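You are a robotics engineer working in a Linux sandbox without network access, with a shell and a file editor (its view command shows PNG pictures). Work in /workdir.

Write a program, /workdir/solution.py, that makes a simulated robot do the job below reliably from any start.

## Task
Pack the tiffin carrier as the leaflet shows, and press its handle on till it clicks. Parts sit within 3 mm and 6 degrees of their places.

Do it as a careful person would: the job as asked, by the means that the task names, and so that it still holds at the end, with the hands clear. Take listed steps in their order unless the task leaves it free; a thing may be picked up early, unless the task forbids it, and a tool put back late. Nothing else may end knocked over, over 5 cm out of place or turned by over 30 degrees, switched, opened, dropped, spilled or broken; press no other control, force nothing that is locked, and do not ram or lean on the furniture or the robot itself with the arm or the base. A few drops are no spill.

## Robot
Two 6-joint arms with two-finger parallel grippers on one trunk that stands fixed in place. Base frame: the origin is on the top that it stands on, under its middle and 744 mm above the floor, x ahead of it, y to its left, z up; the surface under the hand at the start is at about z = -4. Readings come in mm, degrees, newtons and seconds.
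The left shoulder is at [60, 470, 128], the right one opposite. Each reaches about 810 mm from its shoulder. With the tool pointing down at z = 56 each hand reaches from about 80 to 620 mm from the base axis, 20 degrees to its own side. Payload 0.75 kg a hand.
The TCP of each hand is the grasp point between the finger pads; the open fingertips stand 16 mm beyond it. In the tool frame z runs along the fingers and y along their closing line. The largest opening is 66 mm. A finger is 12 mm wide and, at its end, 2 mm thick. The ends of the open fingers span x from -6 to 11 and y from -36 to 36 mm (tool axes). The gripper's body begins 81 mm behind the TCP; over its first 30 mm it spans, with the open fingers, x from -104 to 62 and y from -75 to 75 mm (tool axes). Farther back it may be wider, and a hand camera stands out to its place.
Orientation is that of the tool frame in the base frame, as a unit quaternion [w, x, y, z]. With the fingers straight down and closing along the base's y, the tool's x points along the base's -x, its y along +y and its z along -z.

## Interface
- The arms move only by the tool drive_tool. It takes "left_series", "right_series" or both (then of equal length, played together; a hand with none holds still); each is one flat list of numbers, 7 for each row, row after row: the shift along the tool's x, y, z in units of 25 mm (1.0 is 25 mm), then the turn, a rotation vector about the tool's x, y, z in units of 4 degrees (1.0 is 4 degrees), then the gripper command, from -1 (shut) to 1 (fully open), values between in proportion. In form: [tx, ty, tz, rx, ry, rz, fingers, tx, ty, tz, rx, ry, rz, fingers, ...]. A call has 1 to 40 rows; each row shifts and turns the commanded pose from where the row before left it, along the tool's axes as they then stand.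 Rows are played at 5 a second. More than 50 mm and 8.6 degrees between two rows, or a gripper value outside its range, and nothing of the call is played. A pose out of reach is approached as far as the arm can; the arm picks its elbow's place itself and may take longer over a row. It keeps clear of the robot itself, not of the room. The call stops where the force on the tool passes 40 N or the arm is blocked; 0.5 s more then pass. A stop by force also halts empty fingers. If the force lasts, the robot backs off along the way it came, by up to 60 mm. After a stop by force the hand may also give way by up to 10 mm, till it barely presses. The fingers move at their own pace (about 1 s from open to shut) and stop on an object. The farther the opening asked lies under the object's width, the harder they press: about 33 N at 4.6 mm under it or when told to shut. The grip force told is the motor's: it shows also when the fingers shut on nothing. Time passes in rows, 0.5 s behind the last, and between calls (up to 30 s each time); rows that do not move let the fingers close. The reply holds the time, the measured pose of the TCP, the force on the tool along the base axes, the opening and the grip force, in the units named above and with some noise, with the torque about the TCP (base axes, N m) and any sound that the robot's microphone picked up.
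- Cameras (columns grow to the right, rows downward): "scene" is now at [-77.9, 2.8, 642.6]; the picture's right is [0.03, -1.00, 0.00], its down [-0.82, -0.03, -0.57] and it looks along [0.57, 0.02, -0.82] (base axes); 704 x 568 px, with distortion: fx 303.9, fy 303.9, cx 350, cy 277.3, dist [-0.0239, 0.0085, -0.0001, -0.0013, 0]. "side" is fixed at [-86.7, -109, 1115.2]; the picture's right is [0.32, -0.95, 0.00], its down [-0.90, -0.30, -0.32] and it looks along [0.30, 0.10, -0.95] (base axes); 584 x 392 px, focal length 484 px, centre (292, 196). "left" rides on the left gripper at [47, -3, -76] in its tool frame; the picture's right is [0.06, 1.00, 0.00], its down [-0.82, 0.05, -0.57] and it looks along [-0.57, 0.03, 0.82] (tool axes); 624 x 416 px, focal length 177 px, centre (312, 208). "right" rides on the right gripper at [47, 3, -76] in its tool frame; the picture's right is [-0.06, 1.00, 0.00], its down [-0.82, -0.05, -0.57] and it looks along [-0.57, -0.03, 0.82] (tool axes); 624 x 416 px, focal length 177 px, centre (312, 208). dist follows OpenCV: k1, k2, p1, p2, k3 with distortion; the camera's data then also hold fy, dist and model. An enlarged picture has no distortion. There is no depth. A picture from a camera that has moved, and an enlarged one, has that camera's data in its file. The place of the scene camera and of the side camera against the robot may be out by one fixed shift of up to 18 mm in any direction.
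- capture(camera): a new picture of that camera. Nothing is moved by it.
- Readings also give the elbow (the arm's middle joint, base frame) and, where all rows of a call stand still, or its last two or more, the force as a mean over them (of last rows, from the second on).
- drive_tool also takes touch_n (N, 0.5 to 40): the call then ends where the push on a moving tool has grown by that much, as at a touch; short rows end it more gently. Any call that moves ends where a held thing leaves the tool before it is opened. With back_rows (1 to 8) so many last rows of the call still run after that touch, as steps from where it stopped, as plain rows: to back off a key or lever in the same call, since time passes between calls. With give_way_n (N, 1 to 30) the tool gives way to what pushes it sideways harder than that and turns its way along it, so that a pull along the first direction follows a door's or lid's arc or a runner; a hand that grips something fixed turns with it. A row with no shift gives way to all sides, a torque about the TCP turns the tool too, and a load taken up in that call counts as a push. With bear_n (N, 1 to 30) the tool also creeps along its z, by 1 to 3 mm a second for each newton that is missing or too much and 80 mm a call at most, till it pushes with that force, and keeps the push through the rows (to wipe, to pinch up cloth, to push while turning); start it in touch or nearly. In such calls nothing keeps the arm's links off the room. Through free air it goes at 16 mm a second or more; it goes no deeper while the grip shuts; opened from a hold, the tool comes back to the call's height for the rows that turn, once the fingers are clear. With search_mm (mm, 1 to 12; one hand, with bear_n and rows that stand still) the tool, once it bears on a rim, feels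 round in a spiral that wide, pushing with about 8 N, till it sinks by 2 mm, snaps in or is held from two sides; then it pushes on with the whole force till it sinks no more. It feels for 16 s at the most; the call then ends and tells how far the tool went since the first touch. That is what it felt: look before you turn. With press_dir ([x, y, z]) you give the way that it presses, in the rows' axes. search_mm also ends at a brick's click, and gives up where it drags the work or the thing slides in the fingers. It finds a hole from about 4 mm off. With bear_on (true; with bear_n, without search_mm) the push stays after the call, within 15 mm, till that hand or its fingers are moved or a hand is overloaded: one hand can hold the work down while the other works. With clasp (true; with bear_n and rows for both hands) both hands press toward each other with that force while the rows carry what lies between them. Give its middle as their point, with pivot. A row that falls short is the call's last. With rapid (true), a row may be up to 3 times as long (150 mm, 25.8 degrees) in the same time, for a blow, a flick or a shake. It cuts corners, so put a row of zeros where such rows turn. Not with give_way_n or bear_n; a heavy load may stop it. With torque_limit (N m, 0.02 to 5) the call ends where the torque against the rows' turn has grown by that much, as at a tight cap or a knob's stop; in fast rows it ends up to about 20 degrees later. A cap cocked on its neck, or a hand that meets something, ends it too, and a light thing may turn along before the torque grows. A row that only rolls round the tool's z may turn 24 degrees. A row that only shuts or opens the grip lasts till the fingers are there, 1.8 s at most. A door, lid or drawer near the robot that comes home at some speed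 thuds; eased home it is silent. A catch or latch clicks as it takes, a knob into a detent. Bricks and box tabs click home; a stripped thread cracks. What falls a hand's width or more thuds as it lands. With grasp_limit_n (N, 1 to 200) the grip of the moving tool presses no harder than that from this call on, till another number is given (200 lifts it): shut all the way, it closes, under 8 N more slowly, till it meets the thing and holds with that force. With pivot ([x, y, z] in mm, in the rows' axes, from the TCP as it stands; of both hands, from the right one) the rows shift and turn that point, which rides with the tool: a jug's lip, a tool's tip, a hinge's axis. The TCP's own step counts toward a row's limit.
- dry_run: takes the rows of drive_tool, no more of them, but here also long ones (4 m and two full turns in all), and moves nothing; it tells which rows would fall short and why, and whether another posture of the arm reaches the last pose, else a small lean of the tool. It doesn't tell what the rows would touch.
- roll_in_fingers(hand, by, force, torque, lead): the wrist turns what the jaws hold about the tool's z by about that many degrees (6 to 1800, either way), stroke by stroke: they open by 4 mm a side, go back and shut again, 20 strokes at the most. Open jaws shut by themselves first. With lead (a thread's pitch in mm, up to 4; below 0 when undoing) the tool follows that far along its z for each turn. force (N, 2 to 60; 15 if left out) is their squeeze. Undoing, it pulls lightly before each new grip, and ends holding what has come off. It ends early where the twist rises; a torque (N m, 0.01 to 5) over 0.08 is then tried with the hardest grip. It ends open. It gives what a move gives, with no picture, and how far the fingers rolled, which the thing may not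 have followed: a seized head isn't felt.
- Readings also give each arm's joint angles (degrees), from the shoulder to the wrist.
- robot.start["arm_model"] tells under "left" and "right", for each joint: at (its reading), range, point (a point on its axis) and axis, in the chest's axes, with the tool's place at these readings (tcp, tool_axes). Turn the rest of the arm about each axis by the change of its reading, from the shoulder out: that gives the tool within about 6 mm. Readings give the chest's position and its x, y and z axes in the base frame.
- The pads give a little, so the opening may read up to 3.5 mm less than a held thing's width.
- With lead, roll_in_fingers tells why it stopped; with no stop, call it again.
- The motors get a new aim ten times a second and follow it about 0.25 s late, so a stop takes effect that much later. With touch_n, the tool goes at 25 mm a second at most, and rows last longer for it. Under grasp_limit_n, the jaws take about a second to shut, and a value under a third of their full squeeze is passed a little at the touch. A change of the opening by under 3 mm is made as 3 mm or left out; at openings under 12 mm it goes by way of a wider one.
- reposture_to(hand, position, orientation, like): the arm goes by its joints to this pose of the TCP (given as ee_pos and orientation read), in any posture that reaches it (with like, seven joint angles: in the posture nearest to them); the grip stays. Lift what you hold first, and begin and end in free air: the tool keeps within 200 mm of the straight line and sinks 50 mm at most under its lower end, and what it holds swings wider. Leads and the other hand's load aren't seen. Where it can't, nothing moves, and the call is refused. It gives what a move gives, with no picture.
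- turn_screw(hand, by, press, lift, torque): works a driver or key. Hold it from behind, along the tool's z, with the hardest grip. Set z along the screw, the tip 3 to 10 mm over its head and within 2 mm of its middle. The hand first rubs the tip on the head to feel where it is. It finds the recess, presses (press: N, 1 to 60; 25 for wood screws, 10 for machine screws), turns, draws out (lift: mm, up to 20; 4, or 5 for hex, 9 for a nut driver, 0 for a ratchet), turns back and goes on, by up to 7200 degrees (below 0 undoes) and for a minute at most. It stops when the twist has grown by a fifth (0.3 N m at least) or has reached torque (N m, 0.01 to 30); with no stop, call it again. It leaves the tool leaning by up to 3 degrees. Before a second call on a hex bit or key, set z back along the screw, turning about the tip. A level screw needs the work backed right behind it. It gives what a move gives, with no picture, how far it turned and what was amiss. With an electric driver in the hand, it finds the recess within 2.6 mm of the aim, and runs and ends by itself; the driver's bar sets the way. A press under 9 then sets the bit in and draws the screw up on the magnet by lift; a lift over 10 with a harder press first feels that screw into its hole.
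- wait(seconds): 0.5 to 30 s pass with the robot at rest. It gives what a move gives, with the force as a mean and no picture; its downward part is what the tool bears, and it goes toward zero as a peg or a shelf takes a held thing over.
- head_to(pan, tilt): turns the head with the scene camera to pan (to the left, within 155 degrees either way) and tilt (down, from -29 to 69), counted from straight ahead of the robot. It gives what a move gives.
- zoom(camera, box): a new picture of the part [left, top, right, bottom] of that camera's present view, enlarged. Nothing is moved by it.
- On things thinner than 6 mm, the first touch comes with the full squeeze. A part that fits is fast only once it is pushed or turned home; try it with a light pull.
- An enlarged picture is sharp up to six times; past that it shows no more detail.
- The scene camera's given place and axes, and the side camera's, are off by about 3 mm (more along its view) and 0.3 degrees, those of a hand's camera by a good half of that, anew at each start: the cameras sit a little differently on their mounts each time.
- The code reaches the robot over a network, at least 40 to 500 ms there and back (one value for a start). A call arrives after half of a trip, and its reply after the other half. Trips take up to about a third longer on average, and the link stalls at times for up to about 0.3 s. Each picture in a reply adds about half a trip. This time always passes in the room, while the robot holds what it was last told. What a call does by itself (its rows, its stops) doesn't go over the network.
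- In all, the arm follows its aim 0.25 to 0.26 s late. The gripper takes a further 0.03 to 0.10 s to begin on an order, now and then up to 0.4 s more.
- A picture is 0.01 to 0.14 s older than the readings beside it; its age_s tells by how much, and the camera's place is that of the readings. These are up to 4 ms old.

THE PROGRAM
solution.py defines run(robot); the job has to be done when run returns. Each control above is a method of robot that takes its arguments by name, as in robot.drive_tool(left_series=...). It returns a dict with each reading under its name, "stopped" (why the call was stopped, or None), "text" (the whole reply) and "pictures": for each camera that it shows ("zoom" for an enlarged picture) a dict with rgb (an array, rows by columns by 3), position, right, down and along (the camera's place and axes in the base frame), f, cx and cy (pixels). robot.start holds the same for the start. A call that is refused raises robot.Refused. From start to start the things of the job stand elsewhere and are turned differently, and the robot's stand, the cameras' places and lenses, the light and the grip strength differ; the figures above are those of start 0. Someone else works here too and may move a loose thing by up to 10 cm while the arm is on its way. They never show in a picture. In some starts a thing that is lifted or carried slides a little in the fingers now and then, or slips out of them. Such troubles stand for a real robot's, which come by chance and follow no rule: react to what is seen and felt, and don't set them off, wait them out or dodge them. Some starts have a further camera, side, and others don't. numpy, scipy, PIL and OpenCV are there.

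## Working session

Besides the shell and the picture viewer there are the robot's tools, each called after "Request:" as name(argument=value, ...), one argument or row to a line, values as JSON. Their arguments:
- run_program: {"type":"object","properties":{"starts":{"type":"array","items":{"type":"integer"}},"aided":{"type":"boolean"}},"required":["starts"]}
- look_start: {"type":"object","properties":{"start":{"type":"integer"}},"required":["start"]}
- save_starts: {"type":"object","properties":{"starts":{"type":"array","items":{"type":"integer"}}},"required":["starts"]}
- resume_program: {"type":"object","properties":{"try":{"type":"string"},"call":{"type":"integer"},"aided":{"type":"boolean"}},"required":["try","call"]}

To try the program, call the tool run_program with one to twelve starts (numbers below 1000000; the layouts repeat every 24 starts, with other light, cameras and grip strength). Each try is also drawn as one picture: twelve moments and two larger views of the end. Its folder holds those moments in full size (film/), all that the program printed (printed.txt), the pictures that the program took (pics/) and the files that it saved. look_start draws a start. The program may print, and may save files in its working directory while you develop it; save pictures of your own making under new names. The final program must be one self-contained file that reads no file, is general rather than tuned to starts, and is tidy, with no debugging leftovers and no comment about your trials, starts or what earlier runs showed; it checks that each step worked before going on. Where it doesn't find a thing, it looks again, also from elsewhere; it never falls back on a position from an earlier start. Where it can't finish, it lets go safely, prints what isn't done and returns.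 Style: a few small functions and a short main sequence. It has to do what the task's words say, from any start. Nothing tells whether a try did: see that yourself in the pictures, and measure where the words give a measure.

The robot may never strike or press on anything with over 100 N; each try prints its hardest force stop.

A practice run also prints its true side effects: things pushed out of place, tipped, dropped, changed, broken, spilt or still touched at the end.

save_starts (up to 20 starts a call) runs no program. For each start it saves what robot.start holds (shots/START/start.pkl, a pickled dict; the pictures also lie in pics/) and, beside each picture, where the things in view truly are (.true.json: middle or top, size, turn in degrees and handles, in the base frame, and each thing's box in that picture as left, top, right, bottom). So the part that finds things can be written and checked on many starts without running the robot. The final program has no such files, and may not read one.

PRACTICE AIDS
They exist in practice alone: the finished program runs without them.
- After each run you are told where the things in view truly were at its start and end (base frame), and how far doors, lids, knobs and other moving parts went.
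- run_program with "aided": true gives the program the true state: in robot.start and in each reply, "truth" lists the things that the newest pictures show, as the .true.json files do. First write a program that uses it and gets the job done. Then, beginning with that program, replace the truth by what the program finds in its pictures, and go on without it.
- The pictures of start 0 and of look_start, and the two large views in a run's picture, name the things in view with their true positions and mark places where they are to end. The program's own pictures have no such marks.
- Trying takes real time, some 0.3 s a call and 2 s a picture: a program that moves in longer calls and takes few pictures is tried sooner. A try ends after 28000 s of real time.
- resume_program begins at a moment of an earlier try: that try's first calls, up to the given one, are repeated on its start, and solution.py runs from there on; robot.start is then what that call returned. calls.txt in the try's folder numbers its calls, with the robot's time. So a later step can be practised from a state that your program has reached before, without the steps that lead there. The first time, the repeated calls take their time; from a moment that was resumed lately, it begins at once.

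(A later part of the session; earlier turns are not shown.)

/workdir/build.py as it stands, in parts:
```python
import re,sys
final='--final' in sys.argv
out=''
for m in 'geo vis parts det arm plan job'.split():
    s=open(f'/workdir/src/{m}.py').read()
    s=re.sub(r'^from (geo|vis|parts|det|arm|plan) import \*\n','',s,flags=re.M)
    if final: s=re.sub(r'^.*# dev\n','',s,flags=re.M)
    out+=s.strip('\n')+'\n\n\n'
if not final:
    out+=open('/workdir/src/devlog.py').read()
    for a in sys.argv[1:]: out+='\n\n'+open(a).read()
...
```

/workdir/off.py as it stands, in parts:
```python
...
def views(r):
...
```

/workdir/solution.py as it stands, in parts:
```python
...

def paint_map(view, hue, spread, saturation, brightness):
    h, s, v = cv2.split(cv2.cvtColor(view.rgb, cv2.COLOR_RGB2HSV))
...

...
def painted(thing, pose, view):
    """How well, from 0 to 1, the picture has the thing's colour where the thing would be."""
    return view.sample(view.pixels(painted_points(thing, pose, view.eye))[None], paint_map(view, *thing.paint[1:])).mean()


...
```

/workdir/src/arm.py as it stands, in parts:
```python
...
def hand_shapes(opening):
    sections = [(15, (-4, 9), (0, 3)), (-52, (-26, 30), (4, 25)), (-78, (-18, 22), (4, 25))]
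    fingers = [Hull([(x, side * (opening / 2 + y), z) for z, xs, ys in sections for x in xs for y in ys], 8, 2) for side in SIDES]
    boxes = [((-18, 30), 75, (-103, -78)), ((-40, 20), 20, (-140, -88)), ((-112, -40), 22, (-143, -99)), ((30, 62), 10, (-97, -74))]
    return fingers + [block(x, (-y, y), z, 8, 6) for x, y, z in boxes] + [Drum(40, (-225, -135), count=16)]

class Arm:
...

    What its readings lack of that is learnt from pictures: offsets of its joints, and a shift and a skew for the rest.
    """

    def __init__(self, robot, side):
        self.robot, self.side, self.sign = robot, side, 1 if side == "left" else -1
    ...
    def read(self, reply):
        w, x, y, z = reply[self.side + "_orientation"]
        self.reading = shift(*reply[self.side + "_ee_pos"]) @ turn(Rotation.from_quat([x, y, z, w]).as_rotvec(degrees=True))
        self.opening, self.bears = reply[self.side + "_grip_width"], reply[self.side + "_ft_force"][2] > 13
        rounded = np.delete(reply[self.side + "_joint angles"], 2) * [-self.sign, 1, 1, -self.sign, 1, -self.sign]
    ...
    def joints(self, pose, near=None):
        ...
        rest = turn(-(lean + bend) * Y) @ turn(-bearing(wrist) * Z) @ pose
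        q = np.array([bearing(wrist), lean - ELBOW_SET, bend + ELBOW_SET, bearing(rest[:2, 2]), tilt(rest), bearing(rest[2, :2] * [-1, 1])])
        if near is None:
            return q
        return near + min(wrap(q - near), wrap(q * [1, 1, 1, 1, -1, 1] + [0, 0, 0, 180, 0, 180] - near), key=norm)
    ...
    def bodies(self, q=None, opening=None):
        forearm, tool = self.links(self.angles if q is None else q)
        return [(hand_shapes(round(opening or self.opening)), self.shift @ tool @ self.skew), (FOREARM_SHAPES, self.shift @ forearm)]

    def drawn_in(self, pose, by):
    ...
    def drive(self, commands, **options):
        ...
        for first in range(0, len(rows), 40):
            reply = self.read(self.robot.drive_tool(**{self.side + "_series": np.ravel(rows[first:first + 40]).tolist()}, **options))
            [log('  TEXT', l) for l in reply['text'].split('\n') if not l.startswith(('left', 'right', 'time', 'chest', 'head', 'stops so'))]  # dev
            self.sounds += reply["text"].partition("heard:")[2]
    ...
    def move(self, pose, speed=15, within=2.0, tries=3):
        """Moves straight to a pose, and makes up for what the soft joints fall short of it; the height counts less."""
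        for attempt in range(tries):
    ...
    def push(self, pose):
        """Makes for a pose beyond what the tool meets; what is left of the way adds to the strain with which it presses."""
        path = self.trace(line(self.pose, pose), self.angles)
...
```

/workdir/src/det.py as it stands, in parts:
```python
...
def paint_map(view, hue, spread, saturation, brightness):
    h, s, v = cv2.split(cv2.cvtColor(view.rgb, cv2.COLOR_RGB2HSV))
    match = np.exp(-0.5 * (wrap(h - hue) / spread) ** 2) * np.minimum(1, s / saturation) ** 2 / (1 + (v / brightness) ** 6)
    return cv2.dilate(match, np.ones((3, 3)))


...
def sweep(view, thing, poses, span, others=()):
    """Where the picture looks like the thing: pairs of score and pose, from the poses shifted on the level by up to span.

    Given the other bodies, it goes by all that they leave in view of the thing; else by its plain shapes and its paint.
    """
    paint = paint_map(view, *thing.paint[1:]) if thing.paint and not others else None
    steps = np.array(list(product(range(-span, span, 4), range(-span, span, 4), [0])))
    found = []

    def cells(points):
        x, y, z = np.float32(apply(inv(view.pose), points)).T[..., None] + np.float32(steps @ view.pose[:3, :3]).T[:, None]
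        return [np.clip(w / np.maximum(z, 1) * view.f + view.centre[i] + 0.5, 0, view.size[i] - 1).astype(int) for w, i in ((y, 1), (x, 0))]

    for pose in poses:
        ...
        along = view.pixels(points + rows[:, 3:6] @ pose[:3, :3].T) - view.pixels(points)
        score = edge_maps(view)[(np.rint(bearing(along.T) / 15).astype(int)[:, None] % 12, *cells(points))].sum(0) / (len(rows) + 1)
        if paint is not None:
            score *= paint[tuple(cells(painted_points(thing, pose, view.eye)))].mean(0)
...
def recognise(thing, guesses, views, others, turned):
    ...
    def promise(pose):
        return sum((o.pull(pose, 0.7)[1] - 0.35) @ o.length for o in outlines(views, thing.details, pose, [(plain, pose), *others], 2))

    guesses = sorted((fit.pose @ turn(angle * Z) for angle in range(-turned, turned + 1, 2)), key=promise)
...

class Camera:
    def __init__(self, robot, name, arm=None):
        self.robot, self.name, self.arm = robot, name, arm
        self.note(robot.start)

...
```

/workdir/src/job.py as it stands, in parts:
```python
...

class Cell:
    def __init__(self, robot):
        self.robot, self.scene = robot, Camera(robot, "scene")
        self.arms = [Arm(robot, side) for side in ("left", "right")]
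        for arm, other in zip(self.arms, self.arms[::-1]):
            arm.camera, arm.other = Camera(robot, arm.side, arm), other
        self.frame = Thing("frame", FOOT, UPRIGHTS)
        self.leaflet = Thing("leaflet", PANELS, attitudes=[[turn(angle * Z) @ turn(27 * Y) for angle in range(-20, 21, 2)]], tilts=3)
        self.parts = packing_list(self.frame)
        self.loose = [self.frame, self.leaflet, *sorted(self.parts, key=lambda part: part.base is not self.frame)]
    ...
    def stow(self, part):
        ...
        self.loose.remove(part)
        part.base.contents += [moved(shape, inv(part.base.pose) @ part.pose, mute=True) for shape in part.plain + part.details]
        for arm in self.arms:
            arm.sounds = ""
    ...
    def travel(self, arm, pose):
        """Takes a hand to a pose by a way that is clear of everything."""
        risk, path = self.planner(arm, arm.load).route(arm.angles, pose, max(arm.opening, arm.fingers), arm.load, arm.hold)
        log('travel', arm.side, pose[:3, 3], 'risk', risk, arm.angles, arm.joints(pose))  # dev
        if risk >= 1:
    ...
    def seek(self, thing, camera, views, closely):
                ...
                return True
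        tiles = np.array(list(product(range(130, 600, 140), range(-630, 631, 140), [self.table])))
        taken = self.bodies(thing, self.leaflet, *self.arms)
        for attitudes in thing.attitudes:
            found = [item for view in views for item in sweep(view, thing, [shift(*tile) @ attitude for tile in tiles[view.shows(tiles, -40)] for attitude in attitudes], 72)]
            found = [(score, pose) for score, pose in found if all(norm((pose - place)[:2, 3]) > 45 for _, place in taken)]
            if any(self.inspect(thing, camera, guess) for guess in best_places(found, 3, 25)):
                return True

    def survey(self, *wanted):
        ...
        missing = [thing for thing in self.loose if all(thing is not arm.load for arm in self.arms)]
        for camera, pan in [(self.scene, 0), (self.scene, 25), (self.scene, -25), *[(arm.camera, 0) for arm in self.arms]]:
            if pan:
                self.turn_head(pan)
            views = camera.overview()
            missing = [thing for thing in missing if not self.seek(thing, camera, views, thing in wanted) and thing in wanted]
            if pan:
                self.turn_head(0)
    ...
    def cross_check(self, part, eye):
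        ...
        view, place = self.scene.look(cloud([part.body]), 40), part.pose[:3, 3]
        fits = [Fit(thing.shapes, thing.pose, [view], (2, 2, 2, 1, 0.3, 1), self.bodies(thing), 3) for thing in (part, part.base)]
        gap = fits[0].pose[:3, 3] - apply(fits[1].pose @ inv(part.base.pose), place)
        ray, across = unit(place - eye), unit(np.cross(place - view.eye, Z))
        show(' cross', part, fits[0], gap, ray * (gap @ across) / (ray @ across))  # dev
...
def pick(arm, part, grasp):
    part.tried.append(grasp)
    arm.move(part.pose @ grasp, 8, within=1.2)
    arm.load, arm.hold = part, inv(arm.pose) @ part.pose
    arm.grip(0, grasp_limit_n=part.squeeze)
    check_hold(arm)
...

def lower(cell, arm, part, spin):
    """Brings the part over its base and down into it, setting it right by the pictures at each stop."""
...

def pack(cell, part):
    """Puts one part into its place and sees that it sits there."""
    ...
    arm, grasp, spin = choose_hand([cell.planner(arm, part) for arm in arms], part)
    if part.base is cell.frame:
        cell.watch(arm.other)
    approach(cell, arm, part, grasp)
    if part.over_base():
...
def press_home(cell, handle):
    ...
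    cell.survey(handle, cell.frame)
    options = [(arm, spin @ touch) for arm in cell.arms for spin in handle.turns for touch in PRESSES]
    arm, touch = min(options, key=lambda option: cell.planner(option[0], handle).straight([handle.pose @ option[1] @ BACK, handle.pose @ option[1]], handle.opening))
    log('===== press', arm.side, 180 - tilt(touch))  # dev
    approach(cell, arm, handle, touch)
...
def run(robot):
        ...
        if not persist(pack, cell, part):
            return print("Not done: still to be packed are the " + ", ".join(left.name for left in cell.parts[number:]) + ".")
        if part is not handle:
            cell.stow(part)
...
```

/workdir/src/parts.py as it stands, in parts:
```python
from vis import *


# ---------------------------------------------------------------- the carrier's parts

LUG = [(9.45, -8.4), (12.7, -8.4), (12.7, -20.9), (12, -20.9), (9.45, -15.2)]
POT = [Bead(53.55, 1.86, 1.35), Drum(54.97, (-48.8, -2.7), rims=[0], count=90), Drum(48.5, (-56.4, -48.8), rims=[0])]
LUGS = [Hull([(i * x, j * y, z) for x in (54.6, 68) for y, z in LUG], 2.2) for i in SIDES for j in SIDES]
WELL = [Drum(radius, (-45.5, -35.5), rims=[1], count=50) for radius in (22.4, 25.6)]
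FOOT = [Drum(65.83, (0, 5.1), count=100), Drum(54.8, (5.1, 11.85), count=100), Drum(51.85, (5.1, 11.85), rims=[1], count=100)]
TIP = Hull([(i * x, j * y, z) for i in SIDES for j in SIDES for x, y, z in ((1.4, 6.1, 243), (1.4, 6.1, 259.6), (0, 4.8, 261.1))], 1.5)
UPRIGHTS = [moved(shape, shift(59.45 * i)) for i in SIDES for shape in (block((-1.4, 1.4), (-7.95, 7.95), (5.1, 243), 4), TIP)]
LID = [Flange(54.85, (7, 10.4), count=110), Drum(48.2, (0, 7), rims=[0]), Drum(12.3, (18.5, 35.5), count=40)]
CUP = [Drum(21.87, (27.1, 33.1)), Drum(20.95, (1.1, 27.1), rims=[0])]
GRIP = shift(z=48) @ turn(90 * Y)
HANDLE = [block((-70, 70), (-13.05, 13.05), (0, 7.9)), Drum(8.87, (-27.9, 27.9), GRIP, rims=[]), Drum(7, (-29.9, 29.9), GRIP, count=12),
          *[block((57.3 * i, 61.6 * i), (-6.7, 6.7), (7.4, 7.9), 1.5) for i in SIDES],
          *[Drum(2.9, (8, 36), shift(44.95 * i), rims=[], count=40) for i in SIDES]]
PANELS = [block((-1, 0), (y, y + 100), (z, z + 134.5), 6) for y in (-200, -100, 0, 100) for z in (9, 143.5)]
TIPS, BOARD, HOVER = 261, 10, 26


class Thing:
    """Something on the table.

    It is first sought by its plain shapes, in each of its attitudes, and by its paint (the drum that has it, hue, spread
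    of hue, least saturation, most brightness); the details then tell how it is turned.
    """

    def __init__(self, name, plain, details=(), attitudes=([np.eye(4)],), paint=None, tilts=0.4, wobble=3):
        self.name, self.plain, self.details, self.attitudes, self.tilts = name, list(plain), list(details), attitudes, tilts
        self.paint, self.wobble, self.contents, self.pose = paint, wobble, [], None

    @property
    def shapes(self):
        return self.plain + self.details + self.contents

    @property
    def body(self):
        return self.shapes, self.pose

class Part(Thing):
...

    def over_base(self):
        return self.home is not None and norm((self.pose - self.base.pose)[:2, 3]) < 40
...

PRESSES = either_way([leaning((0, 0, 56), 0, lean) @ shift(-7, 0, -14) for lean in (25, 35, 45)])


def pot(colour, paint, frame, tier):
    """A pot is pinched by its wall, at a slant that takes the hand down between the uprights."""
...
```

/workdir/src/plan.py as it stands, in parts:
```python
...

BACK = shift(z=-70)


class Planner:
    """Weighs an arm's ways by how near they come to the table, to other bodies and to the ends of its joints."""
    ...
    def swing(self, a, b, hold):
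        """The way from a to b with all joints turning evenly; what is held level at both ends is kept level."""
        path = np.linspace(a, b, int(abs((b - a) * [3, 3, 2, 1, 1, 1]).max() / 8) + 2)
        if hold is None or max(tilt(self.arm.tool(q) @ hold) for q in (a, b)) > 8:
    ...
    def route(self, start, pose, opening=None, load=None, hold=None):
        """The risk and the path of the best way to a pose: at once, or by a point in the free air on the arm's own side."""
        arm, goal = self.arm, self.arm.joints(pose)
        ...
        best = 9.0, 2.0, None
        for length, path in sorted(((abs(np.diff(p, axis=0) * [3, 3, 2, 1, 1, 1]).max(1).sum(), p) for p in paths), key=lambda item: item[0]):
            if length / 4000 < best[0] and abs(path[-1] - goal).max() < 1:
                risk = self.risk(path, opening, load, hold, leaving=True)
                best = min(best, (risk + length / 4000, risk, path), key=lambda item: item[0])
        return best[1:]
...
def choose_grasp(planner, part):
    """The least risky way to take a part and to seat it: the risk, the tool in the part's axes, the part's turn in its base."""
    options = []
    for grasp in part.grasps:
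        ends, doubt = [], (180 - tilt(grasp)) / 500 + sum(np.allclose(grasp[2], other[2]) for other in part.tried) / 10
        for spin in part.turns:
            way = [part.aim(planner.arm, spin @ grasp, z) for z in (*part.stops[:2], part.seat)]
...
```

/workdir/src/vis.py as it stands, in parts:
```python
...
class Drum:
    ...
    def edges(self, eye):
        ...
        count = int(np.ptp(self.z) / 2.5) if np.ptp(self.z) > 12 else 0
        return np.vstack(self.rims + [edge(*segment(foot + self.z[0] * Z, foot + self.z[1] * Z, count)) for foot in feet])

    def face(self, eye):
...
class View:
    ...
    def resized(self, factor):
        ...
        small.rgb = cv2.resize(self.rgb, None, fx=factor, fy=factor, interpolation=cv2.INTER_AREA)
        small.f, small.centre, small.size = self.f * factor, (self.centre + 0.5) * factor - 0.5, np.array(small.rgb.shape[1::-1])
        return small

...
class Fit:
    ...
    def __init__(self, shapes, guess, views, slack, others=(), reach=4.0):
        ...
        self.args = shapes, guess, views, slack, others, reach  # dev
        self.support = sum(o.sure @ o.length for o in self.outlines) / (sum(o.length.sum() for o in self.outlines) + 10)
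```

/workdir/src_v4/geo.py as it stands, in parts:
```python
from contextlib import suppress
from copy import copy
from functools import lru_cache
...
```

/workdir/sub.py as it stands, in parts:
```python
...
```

```bash
cd /workdir && export OMP_NUM_THREADS=1 && cp -r src src_v5 && python3 - <<'E'
from sub import sub
# ---- geo
sub('geo','from contextlib import suppress\n','''"""Packs the tiffin carrier in the leaflet's order and presses its handle home.

Things are found by fitting their shapes to the pictures. One hand carries a part while the camera of the other
watches it go down between the frame's uprights. A step that goes wrong is undone and begun anew.
"""
from contextlib import suppress
''')
# ---- vis
sub('vis','''        return np.vstack(self.rims + [edge(*segment(foot + self.z[0] * Z, foot + self.z[1] * Z, count)) for foot in feet])
''','''        flanks = [edge(*segment(foot + self.z[0] * Z, foot + self.z[1] * Z, count)) for foot in feet]
        return np.vstack(self.rims + flanks)
''')
sub('vis','''        small.f, small.centre, small.size = self.f * factor, (self.centre + 0.5) * factor - 0.5, np.array(small.rgb.shape[1::-1])
''','''        small.f, small.centre = self.f * factor, (self.centre + 0.5) * factor - 0.5
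        small.size = np.array(small.rgb.shape[1::-1])
''')
sub('vis','''        self.support = sum(o.sure @ o.length for o in self.outlines) / (sum(o.length.sum() for o in self.outlines) + 10)
''','''        expected = sum(outline.length.sum() for outline in self.outlines)
        self.support = sum(outline.sure @ outline.length for outline in self.outlines) / (expected + 10)
''')
# ---- det
sub('det','''    """Where the picture looks like the thing: pairs of score and pose, from the poses shifted on the level by up to span.

    Given the other bodies, it goes by all that they leave in view of the thing; else by its plain shapes and its paint.
''','''    """Where the picture looks like the thing: pairs of score and pose, from the poses shifted sideways by up to span.

    Given the other bodies, it goes by all that they leave in view of the thing; else by its plain shapes and paint.
''')
sub('det','''        x, y, z = np.float32(apply(inv(view.pose), points)).T[..., None] + np.float32(steps @ view.pose[:3, :3]).T[:, None]
        return [np.clip(w / np.maximum(z, 1) * view.f + view.centre[i] + 0.5, 0, view.size[i] - 1).astype(int) for w, i in ((y, 1), (x, 0))]
''','''        local = np.float32(apply(inv(view.pose), points)).T[..., None] + local_steps
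        pixels = local[:2] / np.maximum(local[2], 1) * view.f
        return [np.clip(pixels[i] + view.centre[i] + 0.5, 0, view.size[i] - 1).astype(int) for i in (1, 0)]
''')
sub('det','''    found = []

    def cells''','''    local_steps, found = np.float32(steps @ view.pose[:3, :3]).T[:, None], []

    def cells''')
sub('det','''        score = edge_maps(view)[(np.rint(bearing(along.T) / 15).astype(int)[:, None] % 12, *cells(points))].sum(0) / (len(rows) + 1)
''','''        directions = np.rint(bearing(along.T) / 15).astype(int)[:, None] % 12
        score = edge_maps(view)[(directions, *cells(points))].sum(0) / (len(rows) + 1)
''')
sub('det','''    match = np.exp(-0.5 * (wrap(h - hue) / spread) ** 2) * np.minimum(1, s / saturation) ** 2 / (1 + (v / brightness) ** 6)
    return cv2.dilate(match, np.ones((3, 3)))
''','''    match = np.exp(-0.5 * (wrap(h - hue) / spread) ** 2) * np.minimum(1, s / saturation) ** 2
    return cv2.dilate(match / (1 + (v / brightness) ** 6), np.ones((3, 3)))
''')
sub('det','''        return sum((o.pull(pose, 0.7)[1] - 0.35) @ o.length for o in outlines(views, thing.details, pose, [(plain, pose), *others], 2))
''','''        details = outlines(views, thing.details, pose, [(plain, pose), *others], 2)
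        return sum((outline.pull(pose, 0.7)[1] - 0.35) @ outline.length for outline in details)
''')
sub('det','''class Camera:
''','''class Camera:
    """The scene camera, or the camera on an arm's hand."""

''')
# ---- arm
sub('arm','''    fingers = [Hull([(x, side * (opening / 2 + y), z) for z, xs, ys in sections for x in xs for y in ys], 8, 2) for side in SIDES]
    boxes = [((-18, 30), 75, (-103, -78)), ((-40, 20), 20, (-140, -88)), ((-112, -40), 22, (-143, -99)), ((30, 62), 10, (-97, -74))]
''','''    corners = np.array([(x, opening / 2 + y, z) for z, xs, ys in sections for x in xs for y in ys])
    fingers = [Hull(corners * [1, side, 1], 8, 2) for side in SIDES]
    boxes = [((-18, 30), 75, (-103, -78)), ((-40, 20), 20, (-140, -88)),
             ((-112, -40), 22, (-143, -99)), ((30, 62), 10, (-97, -74))]
''')
sub('arm','''    What its readings lack of that is learnt from pictures: offsets of its joints, and a shift and a skew for the rest.
''','''    What its readings lack of that is learnt from pictures: offsets of its joints, and a shift and a skew for the rest.
    The motors' aim runs ahead of the joints by lead against their friction, and by strain where the tool presses.
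    The part in the fingers is its load, and hold is that part's pose in the tool's axes.
''')
sub('arm','''        self.reading = shift(*reply[self.side + "_ee_pos"]) @ turn(Rotation.from_quat([x, y, z, w]).as_rotvec(degrees=True))
''','''        attitude = turn(Rotation.from_quat([x, y, z, w]).as_rotvec(degrees=True))
        self.reading = shift(*reply[self.side + "_ee_pos"]) @ attitude
''')
sub('arm','''        q = np.array([bearing(wrist), lean - ELBOW_SET, bend + ELBOW_SET, bearing(rest[:2, 2]), tilt(rest), bearing(rest[2, :2] * [-1, 1])])
''','''        q = np.array([bearing(wrist), lean - ELBOW_SET, bend + ELBOW_SET,
                      bearing(rest[:2, 2]), tilt(rest), bearing(rest[2, :2] * [-1, 1])])
''')
sub('arm','''        return [(hand_shapes(round(opening or self.opening)), self.shift @ tool @ self.skew), (FOREARM_SHAPES, self.shift @ forearm)]
''','''        hand = hand_shapes(round(opening or self.opening))
        return [(hand, self.shift @ tool @ self.skew), (FOREARM_SHAPES, self.shift @ forearm)]
''')
sub('arm','''            reply = self.read(self.robot.drive_tool(**{self.side + "_series": np.ravel(rows[first:first + 40]).tolist()}, **options))
''','''            series = {self.side + "_series": np.ravel(rows[first:first + 40]).tolist()}
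            reply = self.read(self.robot.drive_tool(**series, **options))
''')
sub('arm','''        """Moves straight to a pose, and makes up for what the soft joints fall short of it; the height counts less."""''',
'''        """Moves straight to a pose and makes up for what the soft joints fall short; the height counts less."""''')
sub('arm','''        """Makes for a pose beyond what the tool meets; what is left of the way adds to the strain with which it presses."""''',
'''        """Makes for a pose beyond what the tool meets; what is left of the way adds to the strain."""''')
# ---- plan
sub('plan','''class Planner:''','''def distance(path):
    """The length of a path in degrees; the big joints count more."""
    return abs(np.diff(path, axis=0) * [3, 3, 2, 1, 1, 1]).max(1).sum()


class Planner:''')
sub('plan',"int(abs((b - a) * [3, 3, 2, 1, 1, 1]).max() / 8) + 2","int(distance([a, b]) / 8) + 2")
sub('plan','''        for length, path in sorted(((abs(np.diff(p, axis=0) * [3, 3, 2, 1, 1, 1]).max(1).sum(), p) for p in paths), key=lambda item: item[0]):
            if length / 4000 < best[0] and abs(path[-1] - goal).max() < 1:
''','''        for path in sorted(paths, key=distance):
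            detour = distance(path) / 4000
            if detour < best[0] and abs(path[-1] - goal).max() < 1:
''')
sub('plan',"(risk + length / 4000, risk, path)","(risk + detour, risk, path)")
sub('plan','''    """The least risky way to take a part and to seat it: the risk, the tool in the part's axes, the part's turn in its base."""''',
'''    """The safest way to take and seat a part: its risk, the tool in the part's axes, the part's turn in its base."""''')
sub('plan','''        ends, doubt = [], (180 - tilt(grasp)) / 500 + sum(np.allclose(grasp[2], other[2]) for other in part.tried) / 10
''','''        failures = sum(np.allclose(grasp[2], other[2]) for other in part.tried)
        ends, doubt = [], (180 - tilt(grasp)) / 500 + 0.06 * failures
''')
sub('job','''    part.tried.append(grasp)
''','')
sub('job','''    if part.base is cell.frame:
        cell.watch(arm.other)
''','''    part.tried.append(grasp)
    if part.base is cell.frame:
        cell.watch(arm.other)
''')
E
grep -nv "# dev" src/{geo,vis,parts,det,arm,plan,job}.py | awk -F: '{l=$0; sub(/^[^:]*:[^:]*:/,"",l); if(length(l)>120) print}' | cut -c1-60; sed -n '/    def track/,/    def cross_check/p' src/job.py
```

```text
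src/parts.py:10:FOOT = [Drum(65.83, (0, 5.1), count=100), Dr
src/parts.py:11:TIP = Hull([(i * x, j * y, z) for i in SIDES
src/parts.py:12:UPRIGHTS = [moved(shape, shift(59.45 * i)) f
src/parts.py:16:HANDLE = [block((-70, 70), (-13.05, 13.05), 
src/parts.py:26:    It is first sought by its plain shapes, 
src/parts.py:31:        self.name, self.plain, self.details,
src/parts.py:46:    It looks the same at each of its turns. 
src/parts.py:50:    def __init__(self, name, plain, details,
src/parts.py:118:    paints = dict(yellow=(50, 18, 0.3, 999)
src/parts.py:121:    cup = Part("sauce cup", CUP, [], [[shif
src/parts.py:131:    handle = Part("handle", HANDLE, [], [st
src/det.py:31:    return view.sample(view.pixels(painted_poi
src/plan.py:53:        """The risk and the path of the best 
src/job.py:20:        self.leaflet = Thing("leaflet", PANELS
src/job.py:37:        part.base.contents += [moved(shape, in
src/job.py:51:        risk, path = self.planner(arm, arm.loa
src/job.py:93:            found = [item for view in views fo
src/job.py:94:            found = [(score, pose) for score, 
src/job.py:101:        for camera, pan in [(self.scene, 0), 
src/job.py:105:            missing = [thing for thing in mis
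src/job.py:147:        fit = Fit(base.shapes, base.pose, [ne
src/job.py:150:            fit = best_fit([fit, Fit(base.sha
src/job.py:162:        fits = [Fit(thing.shapes, thing.pose,
src/job.py:236:            if cell.planner(arm, part).straig
src/job.py:300:    arm, touch = min(options, key=lambda opti
src/job.py:371:            return print("Not done: still to 
    def track(self, arm, part, afresh=False):
        """Measures the part that an arm is placing, and the base that it is going into."""
        base = part.base
        camera = arm.other.camera if base is self.frame else arm.camera
        near, whole = camera.look(cloud([part.body]), 35 if afresh else 20), camera.look(cloud([base.body]), 10)
        fit = Fit(part.shapes, part.pose, [near], [5] * 3 + [part.wobble] * 3, self.bodies(part), 4)
        if afresh or fit.support < SEEN:
            other = recognise(part, acquire(part, near, self.bodies(part), part.wobble), [near], self.bodies(part), 30)
            log('  wide', fit.support, other.support, (other.pose - fit.pose)[:3, 3])  # dev
            fit = other if other.support > fit.support + 0.02 else fit
        show('track', part, fit)  # dev
        jump = norm((fit.pose - part.pose)[:3, 3])
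        if fit.support < np.interp(jump, (3, 12), (FAINTLY_SEEN, SEEN)) or camera is arm.camera and jump > 10:
            raise Trouble(f"the {part.name} is not seen over the {base.name}")
        part.pose = fit.pose
        fit = Fit(base.shapes, base.pose, [near, whole], ON_TABLE if base is self.frame else NEARBY, self.bodies(base), 4)
        if fit.support < CLEARLY_SEEN and base is not self.frame:
            log('  widebase', fit.support)  # dev
            fit = best_fit([fit, Fit(base.shapes, locate(base, whole, self.bodies(base), part.wobble).pose, [near, whole], NEARBY, self.bodies(base), 2)])
        show(' base', base, fit, (fit.pose - base.pose)[:3, 3], rotvec(fit.pose @ inv(base.pose)))  # dev
        if fit.support < STILL_SEEN:
            raise Trouble(f"the {base.name} is not where it was")
        base.pose = fit.pose
        if part.play < 1:
            self.cross_check(part, near.eye)
        log('  misfit', (inv(base.pose) @ part.pose)[:3, 3], min((rotvec(inv(base.pose) @ part.pose @ spin) for spin in part.turns), key=norm))  # dev

    def cross_check(self, part, eye):
```

```bash
cd /workdir && export OMP_NUM_THREADS=1 && python3 - <<'E'
from sub import sub
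s=open('src/parts.py').read()
head='''from vis import *


# ---------------------------------------------------------------- the carrier's parts

LUG = [(9.45, -8.4), (12.7, -8.4), (12.7, -20.9), (12, -20.9), (9.45, -15.2)]
POT = [Bead(53.55, 1.86, 1.35), Drum(54.97, (-48.8, -2.7), rims=[0], count=90), Drum(48.5, (-56.4, -48.8), rims=[0])]
LUGS = [Hull([(i * x, j * y, z) for x in (54.6, 68) for y, z in LUG], 2.2) for i in SIDES for j in SIDES]
WELL = [Drum(radius, (-45.5, -35.5), rims=[1], count=50) for radius in (22.4, 25.6)]
CUP = [Drum(21.87, (27.1, 33.1)), Drum(20.95, (1.1, 27.1), rims=[0])]
LID = [Flange(54.85, (7, 10.4), count=110), Drum(48.2, (0, 7), rims=[0]), Drum(12.3, (18.5, 35.5), count=40)]

FOOT = [Drum(65.83, (0, 5.1), count=100), Drum(54.8, (5.1, 11.85), count=100),
        Drum(51.85, (5.1, 11.85), rims=[1], count=100)]
STRIP = block((-1.4, 1.4), (-7.95, 7.95), (5.1, 243), 4)
TIP = Hull([(i * x, j * y, z) for i in SIDES for j in SIDES
            for x, y, z in ((1.4, 6.1, 243), (1.4, 6.1, 259.6), (0, 4.8, 261.1))], 1.5)
UPRIGHTS = [moved(shape, shift(59.45 * i)) for i in SIDES for shape in (STRIP, TIP)]

GRIP = shift(z=48) @ turn(90 * Y)
HANDLE = [block((-70, 70), (-13.05, 13.05), (0, 7.9)),
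          Drum(8.87, (-27.9, 27.9), GRIP, rims=[]), Drum(7, (-29.9, 29.9), GRIP, count=12),
          *[block((57.3 * i, 61.6 * i), (-6.7, 6.7), (7.4, 7.9), 1.5) for i in SIDES],
          *[Drum(2.9, (8, 36), shift(44.95 * i), rims=[], count=40) for i in SIDES]]

PANELS = [block((-1, 0), (y, y + 100), (z, z + 134.5), 6) for y in (-200, -100, 0, 100) for z in (9, 143.5)]
TIPS, BOARD, HOVER = 261, 10, 26  # heights of the uprights, of the parts' boards and of a part waiting over its base
POT_PAINTS = dict(yellow=(50, 18, 0.3), green=(110, 30, 0.2), blue=(212, 35, 0.1), pink=(4, 18, 0.25))


class Thing:
    """Something on the table.

    It is first sought by its plain shapes, in each of its attitudes, and by its paint (the drum that has it, hue,
    spread of hue, least saturation, most brightness); the details then tell how it is turned. A picture from afar may
    tilt it by about tilts, one from a hand by about wobble (degrees).
    """

    def __init__(self, name, plain, details=(), attitudes=([np.eye(4)],), paint=None, tilts=5, wobble=3):
        self.name, self.plain, self.details = name, list(plain), list(details)
        self.attitudes, self.paint, self.tilts, self.wobble = attitudes, paint, tilts, wobble
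        self.contents, self.pose = [], None

    @property
    def shapes(self):
        return self.plain + self.details + self.contents

    @property
    def body(self):
        return self.shapes, self.pose


class Part(Thing):
    """A thing to be packed.

    It looks the same at each of its turns. The fingers come open by opening, and it is width thick between them.
    It goes into base, to the height seat, and is lined up within play at each of the heights stops on its way down.
    Its home is where it was last picked up from the table.
    """

    def __init__(self, *looks, turns, grasps, opening, width, base, seat, stops, play=1.5, squeeze=200, **more):
        super().__init__(*looks, **more)
        self.turns = [turn(angle * Z) for angle in turns]
        self.grasps, self.opening, self.width, self.squeeze = grasps, opening, width, squeeze
        self.base, self.seat, self.stops, self.play = base, seat, stops, play
        self.home, self.tried = None, []

'''
tail='''def pot(colour, frame, tier):
    """A pot is pinched by its wall, at a slant that takes the hand down between the uprights."""
    seat = 62 + 50 * tier
    pinches = [turn(side * angle * Z) @ leaning((53.5, 3.5 * side, (lean - 48) / 5), -90 * side, lean)
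               for side, angle, lean in product(SIDES, (36, 42, 48, 52), (36, 42, 48, 54))]
    grasps = [pinch @ shift(-2.5) for pinch in either_way(pinches)]
    stops = [TIPS + 64, TIPS + 30, *np.linspace(TIPS - 10, seat + 14, max(2, 4 - tier))]
    return Part(colour + " pot", POT, LUGS, [[shift(z=BOARD + 55)]], (POT[1], *POT_PAINTS[colour]),
                turns=(0, 180), grasps=grasps, opening=40, width=4, base=frame, seat=seat, stops=stops)


def sauce_cup(base):
    """The cup is taken gently by its cap and stood in the well of a pot."""
    grasps = [leaning((0, 0, 28), 0, lean) @ shift(-1, 0, -10) for lean in (0, 10, 20, 30)]
    return Part("sauce cup", CUP, [], [[shift(z=BOARD - 2)]], (Drum(21, (0, 24)), 4, 25, 0.6, 140),
                turns=range(0, 360, 15), grasps=grasps, opening=64, width=42, base=base, seat=-45.5, stops=[15, -24],
                play=1, squeeze=12, tilts=0.3, wobble=0.5)


def top_lid(frame):
    """The lid is taken by its knob."""
    grasps = [leaning((0, 0, 33), 0, lean) @ shift(-1, 0, -6) for lean in (20, 30, 40, 50)]
    return Part("lid", LID, [], [[shift(z=BOARD - 2)]], (Drum(5, (24, 35)), 135, 70, 0.1, 120),
                turns=range(0, 360, 10), grasps=grasps, opening=50, width=25, base=frame, seat=205,
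                stops=[TIPS + 15, 222], play=1.2)


def carrying_handle(frame):
    """The handle, which may stand or lie on its side, is taken by its grip."""
    stands = [shift(z=BOARD - 2) @ turn(angle * Z) for angle in range(0, 180, 6)]
    lies = [shift(z=16) @ turn(angle * Z) @ turn(92 * X) for angle in range(0, 360, 6)]
    grasps = [shift(z=48) @ turn(roll * X) @ leaning((0, 0, 0), 0, lean) @ shift(-1, 0, -2 if abs(roll) < 80 else -10.5)
              for roll in (-95, -85, *range(-45, 46, 15), 85, 95) for lean in (0, 15, 30, 45)]
    return Part("handle", HANDLE, [], [stands, lies], (HANDLE[1], 15, 30, 0.3, 100),
                turns=(0, 180), grasps=either_way(grasps), opening=38, width=17, base=frame, seat=245.5,
                stops=[TIPS + 6], play=0.8)


def packing_list(frame):
    """The parts in the leaflet's order."""
    yellow, green, blue, pink = [pot(colour, frame, tier) for tier, colour in enumerate(POT_PAINTS)]
    pink.details += WELL
    return [yellow, green, blue, sauce_cup(pink), pink, top_lid(frame), carrying_handle(frame)]
'''
open('src/parts.py','w').write(head+s[s.index('    def over_base'):s.index('def pot(')]+tail)
sub('det',"def paint_map(view, hue, spread, saturation, brightness):","def paint_map(view, hue, spread, saturation, brightness=999):")
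sub('det','''    return view.sample(view.pixels(painted_points(thing, pose, view.eye))[None], paint_map(view, *thing.paint[1:])).mean()
''','''    pixels = view.pixels(painted_points(thing, pose, view.eye))
    return view.sample(pixels[None], paint_map(view, *thing.paint[1:])).mean()
''')
sub('plan','''"""The risk and the path of the best way to a pose: at once, or by a point in the free air on the arm's own side."""''','''"""The risk and the path of the best way to a pose: direct, or by a point in the free air."""''')

sub('job','''        self.frame = Thing("frame", FOOT, UPRIGHTS)
        self.leaflet = Thing("leaflet", PANELS, attitudes=[[turn(angle * Z) @ turn(27 * Y) for angle in range(-20, 21, 2)]], tilts=3)
''','''        propped = [turn(angle * Z) @ turn(27 * Y) for angle in range(-20, 21, 2)]
        self.leaflet = Thing("leaflet", PANELS, attitudes=[propped], tilts=3)
        self.frame = Thing("frame", FOOT, UPRIGHTS, tilts=0.4)
''')
sub('job','''class Cell:
''','''class Cell:
    """The robot's arms and cameras, and where the things on the table were last seen."""

''')
sub('job','''        part.base.contents += [moved(shape, inv(part.base.pose) @ part.pose, mute=True) for shape in part.plain + part.details]
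''','''        place = inv(part.base.pose) @ part.pose
        part.base.contents += [moved(shape, place, mute=True) for shape in part.plain + part.details]
''')
sub('job','''        risk, path = self.planner(arm, arm.load).route(arm.angles, pose, max(arm.opening, arm.fingers), arm.load, arm.hold)
''','''        opening = max(arm.opening, arm.fingers)
        risk, path = self.planner(arm, arm.load).route(arm.angles, pose, opening, arm.load, arm.hold)
''')
sub('job','''        tiles = np.array(list(product(range(130, 600, 140), range(-630, 631, 140), [self.table])))
        taken = self.bodies(thing, self.leaflet, *self.arms)
        for attitudes in thing.attitudes:
            found = [item for view in views for item in sweep(view, thing, [shift(*tile) @ attitude for tile in tiles[view.shows(tiles, -40)] for attitude in attitudes], 72)]
            found = [(score, pose) for score, pose in found if all(norm((pose - place)[:2, 3]) > 45 for _, place in taken)]
            if any(self.inspect(thing, camera, guess) for guess in best_places(found, 3, 25)):
                return True
''','''        return any(self.inspect(thing, camera, guess) for guess in self.guesses(thing, views))

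    def guesses(self, thing, views):
        """The likeliest poses of a thing on the free parts of the table."""
        tiles = np.array(list(product(range(130, 600, 140), range(-630, 631, 140), [self.table])))
        taken = [pose for _, pose in self.bodies(thing, self.leaflet, *self.arms)]
        for attitudes in thing.attitudes:
            found = []
            for view in views:
                poses = [shift(*tile) @ attitude for tile in tiles[view.shows(tiles, -40)] for attitude in attitudes]
                found += sweep(view, thing, poses, 72)
            free = [(score, pose) for score, pose in found if all(norm((pose - other)[:2, 3]) > 45 for other in taken)]
            yield from best_places(free, 3, 25)
''')
sub('job','''        for camera, pan in [(self.scene, 0), (self.scene, 25), (self.scene, -25), *[(arm.camera, 0) for arm in self.arms]]:
''','''        for camera, pan in [(self.scene, pan) for pan in (0, 25, -25)] + [(arm.camera, 0) for arm in self.arms]:
''')
sub('job','''            missing = [thing for thing in missing if not self.seek(thing, camera, views, thing in wanted) and thing in wanted]
''','''            unseen = [thing for thing in missing if not self.seek(thing, camera, views, thing in wanted)]
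            missing = [thing for thing in unseen if thing in wanted]
''')
s=open('src/job.py').read()
s=s[:s.index('    def track(')]+'''    def track(self, arm, part, afresh=False):
        """Measures the part that an arm is placing, and the base that it is going into."""
        camera = arm.other.camera if part.base is self.frame else arm.camera
        near, whole = camera.look(cloud([part.body]), 35 if afresh else 20), camera.look(cloud([part.base.body]), 10)
        self.track_part(part, near, afresh)
        self.track_base(part.base, [near, whole])
        if part.play < 1:
            self.cross_check(part, near.eye)
        log('  misfit', (inv(part.base.pose) @ part.pose)[:3, 3], min((rotvec(inv(part.base.pose) @ part.pose @ spin) for spin in part.turns), key=norm))  # dev

    def track_part(self, part, view, afresh):
        """The farther a part seems to be from where the hand should have it, the more clearly it has to be seen."""
        others = self.bodies(part)
        fit = Fit(part.shapes, part.pose, [view], [5] * 3 + [part.wobble] * 3, others, 4)
        if afresh or fit.support < SEEN:
            other = recognise(part, acquire(part, view, others, part.wobble), [view], others, 30)
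            log('  wide', fit.support, other.support, (other.pose - fit.pose)[:3, 3])  # dev
            fit = other if other.support > fit.support + 0.02 else fit
        show('track', part, fit)  # dev
        jump = norm((fit.pose - part.pose)[:3, 3])
        if fit.support < np.interp(jump, (3, 12), (FAINTLY_SEEN, SEEN)) or part.base is not self.frame and jump > 10:
            raise Trouble(f"the {part.name} is not seen over the {part.base.name}")
        part.pose = fit.pose

    def track_base(self, base, views):
        others = self.bodies(base)
        fit = Fit(base.shapes, base.pose, views, ON_TABLE if base is self.frame else NEARBY, others, 4)
        if fit.support < CLEARLY_SEEN and base is not self.frame:
            log('  widebase', fit.support)  # dev
            guess = locate(base, views[-1], others, 0.5).pose
            fit = best_fit([fit, Fit(base.shapes, guess, views, NEARBY, others, 2)])
        show(' base', base, fit, (fit.pose - base.pose)[:3, 3], rotvec(fit.pose @ inv(base.pose)))  # dev
        if fit.support < STILL_SEEN:
            raise Trouble(f"the {base.name} is not where it was")
        base.pose = fit.pose

'''+s[s.index('    def cross_check'):]
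open('src/job.py','w').write(s)
sub('job','''        fits = [Fit(thing.shapes, thing.pose, [view], (2, 2, 2, 1, 0.3, 1), self.bodies(thing), 3) for thing in (part, part.base)]
''','''        fits = [Fit(thing.shapes, thing.pose, [view], (2, 2, 2, 1, 0.3, 1), self.bodies(thing), 3)
                for thing in (part, part.base)]
''')
s=open('src/job.py').read()
s=s[:s.index('def lower(')]+'''def line_up(cell, arm, spin, height):
    """Holds the part at a height over its base, and sets it right till the pictures show it in line."""
    part = arm.load
    for attempt in range(6):
        way = [part.aim(arm, spin @ inv(arm.hold), z) for z in (*part.stops, part.seat) if z <= height]
        if cell.planner(arm, part).straight(way, part.width) >= 1:
            raise Trouble(f"the {part.name} has turned too far in the fingers")
        arm.move(part.aim(arm, spin @ inv(arm.hold), height), 10, within=0.6 * part.play)
        measure(cell, arm)
        if part.misfit() < part.play * (1 + attempt / 8):
            return
    raise Trouble(f"the {part.name} does not come into line")


def set_down(cell, arm, spin):
    """Takes the part from its last stop down onto its seat; where it catches, it is raised and lined up again."""
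    part = arm.load
    for _ in range(3):
        line_up(cell, arm, spin, part.stops[-1])
        for _ in range(3):
            arm.push(part.aim(arm, spin @ inv(arm.hold), part.seat - 3))
            measure(cell, arm)
            if not 1.5 < part.height() < 8:
                break
        arm.ease()
        if part.height() < 2.5:
            return
    raise Trouble(f"the {part.name} does not go down")


def lower(cell, arm, part, spin):
    """Brings the part over its base and down into it, turned by spin."""
    cell.travel(arm, part.aim(arm, spin @ inv(arm.hold)))
    if part.base is not cell.frame:
        check_hold(arm)
        cell.sight(arm, part.base, 30)
    measure(cell, arm, afresh=part.base is cell.frame)
    for height in part.stops[:-1]:
        line_up(cell, arm, spin, height)
    set_down(cell, arm, spin)
    if part.misfit() > max(part.play, 1.3):
        line_up(cell, arm, spin, part.seat + 1)


'''+s[s.index('def pack('):]
open('src/job.py','w').write(s)
sub('job','''    options = [(arm, spin @ touch) for arm in cell.arms for spin in handle.turns for touch in PRESSES]
    arm, touch = min(options, key=lambda option: cell.planner(option[0], handle).straight([handle.pose @ option[1] @ BACK, handle.pose @ option[1]], handle.opening))
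''','''    arm, touch = choose_touch([cell.planner(arm, handle) for arm in cell.arms], handle)
''')
open('src/plan.py','a').write('''

def choose_touch(planners, handle):
    """The arm that has the most room to press on the handle, and the tool for that in the handle's axes."""
    options = []
    for planner, spin, touch in product(planners, handle.turns, PRESSES):
        tool = handle.pose @ spin @ touch
        options.append((planner.straight([tool @ BACK, tool], handle.opening), planner.arm, spin @ touch))
    return min(options, key=lambda option: option[0])[1:]
''')
sub('parts','''PRESSES = either_way([leaning((0, 0, 56), 0, lean) @ shift(-7, 0, -14) for lean in (25, 35, 45)])


''','')
sub('plan','''BACK = shift(z=-70)
''','''BACK = shift(z=-70)
PRESSES = either_way([leaning((0, 0, 56), 0, lean) @ shift(-7, 0, -14) for lean in (25, 35, 45)])
''')
sub('job','''            return print("Not done: still to be packed are the " + ", ".join(left.name for left in cell.parts[number:]) + ".")
''','''            return print("Not done; still to be packed:", ", ".join(left.name for left in cell.parts[number:]))
''')
E
python3 build.py --final && awk 'length>120' solution.py; python3 -c "import solution" && python3 t3.py 18 4; cat x4.py; python3 build.py
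```

```text
18 yell 0.37 L48 5s | gree 0.75 L54 1s | blue 0.39 L36 3s | sauc 0.34 L0 2s | pink 0.52 L54 2s | lid 0.34 L30 3s | hand 0.33 L52 1s
4 yell 0.56 L36 3s | gree 0.54 L54 1s | blue 0.36 L36 2s | sauc 0.35 L0 2s | pink 0.38 L48 2s | lid 0.32 L20 3s | hand 0.70 L94 1s
_seated, _misfit, _lower, _run = Part.seated, Part.misfit, lower, run
FAIL = {'blue pot': 2, 'sauce cup': 2, 'lid': 2, 'handle': 2, 'pink pot': 1}; ONCE = {'a': 1, 'b': 1}
def seated(self):
    ok = _seated(self); log('SEATED?', self.name, ok, self.misfit(), self.height())
    if FAIL.get(self.name):
        FAIL[self.name] -= 1; return False
    return ok
def misfit(self):
    if self.name == 'yellow pot' and self.height() < 30 and ONCE.pop('a', 0): raise Trouble('injected')
    return _misfit(self)
def lower(cell, arm, part, spin):
    if part.name == 'green pot' and ONCE.pop('b', 0): cell.frame.pose = shift(-50, 55) @ cell.frame.pose
    _lower(cell, arm, part, spin)
Part.seated, Part.misfit = seated, misfit
_press = press_home
def press_home(cell, handle):
    _press(cell, handle)
    back_off(cell)
    arm, grasp, spin = choose_hand([cell.planner(arm, handle) for arm in cell.arms], handle)
    approach(cell, arm, handle, grasp); arm.move(handle.pose @ grasp, 8, within=1.2); arm.grip(0)
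    for k in range(4):
        arm.push(shift(z=3) @ arm.pose); cell.scene.look(cloud([cell.frame.body]))
        print('pull', arm.pose[2, 3].round(1), arm.reply[arm.side + '_ft_force'], arm.opening, TRUTH['carrying handle']['centre'], TRUTH['tiffin frame']['centre'])
    arm.ease(); arm.move(handle.pose @ grasp, 5); arm.grip(38); arm.move(arm.pose @ BACK, 10, tries=1)
```

```bash
cd /workdir; cat > x6.py <<'E'
_seated = Part.seated
FAIL = {'sauce cup': 3, 'lid': 1, 'green pot': 1, 'handle': 1}
def seated(self):
    ok = _seated(self); print('SEATED?', self.name, ok, round(self.misfit(), 1), round(self.height(), 1))
    if FAIL.get(self.name):
        FAIL[self.name] -= 1; return False
    return ok
Part.seated = seated
E
python3 build.py x6.py
```

```text
(no output)
```

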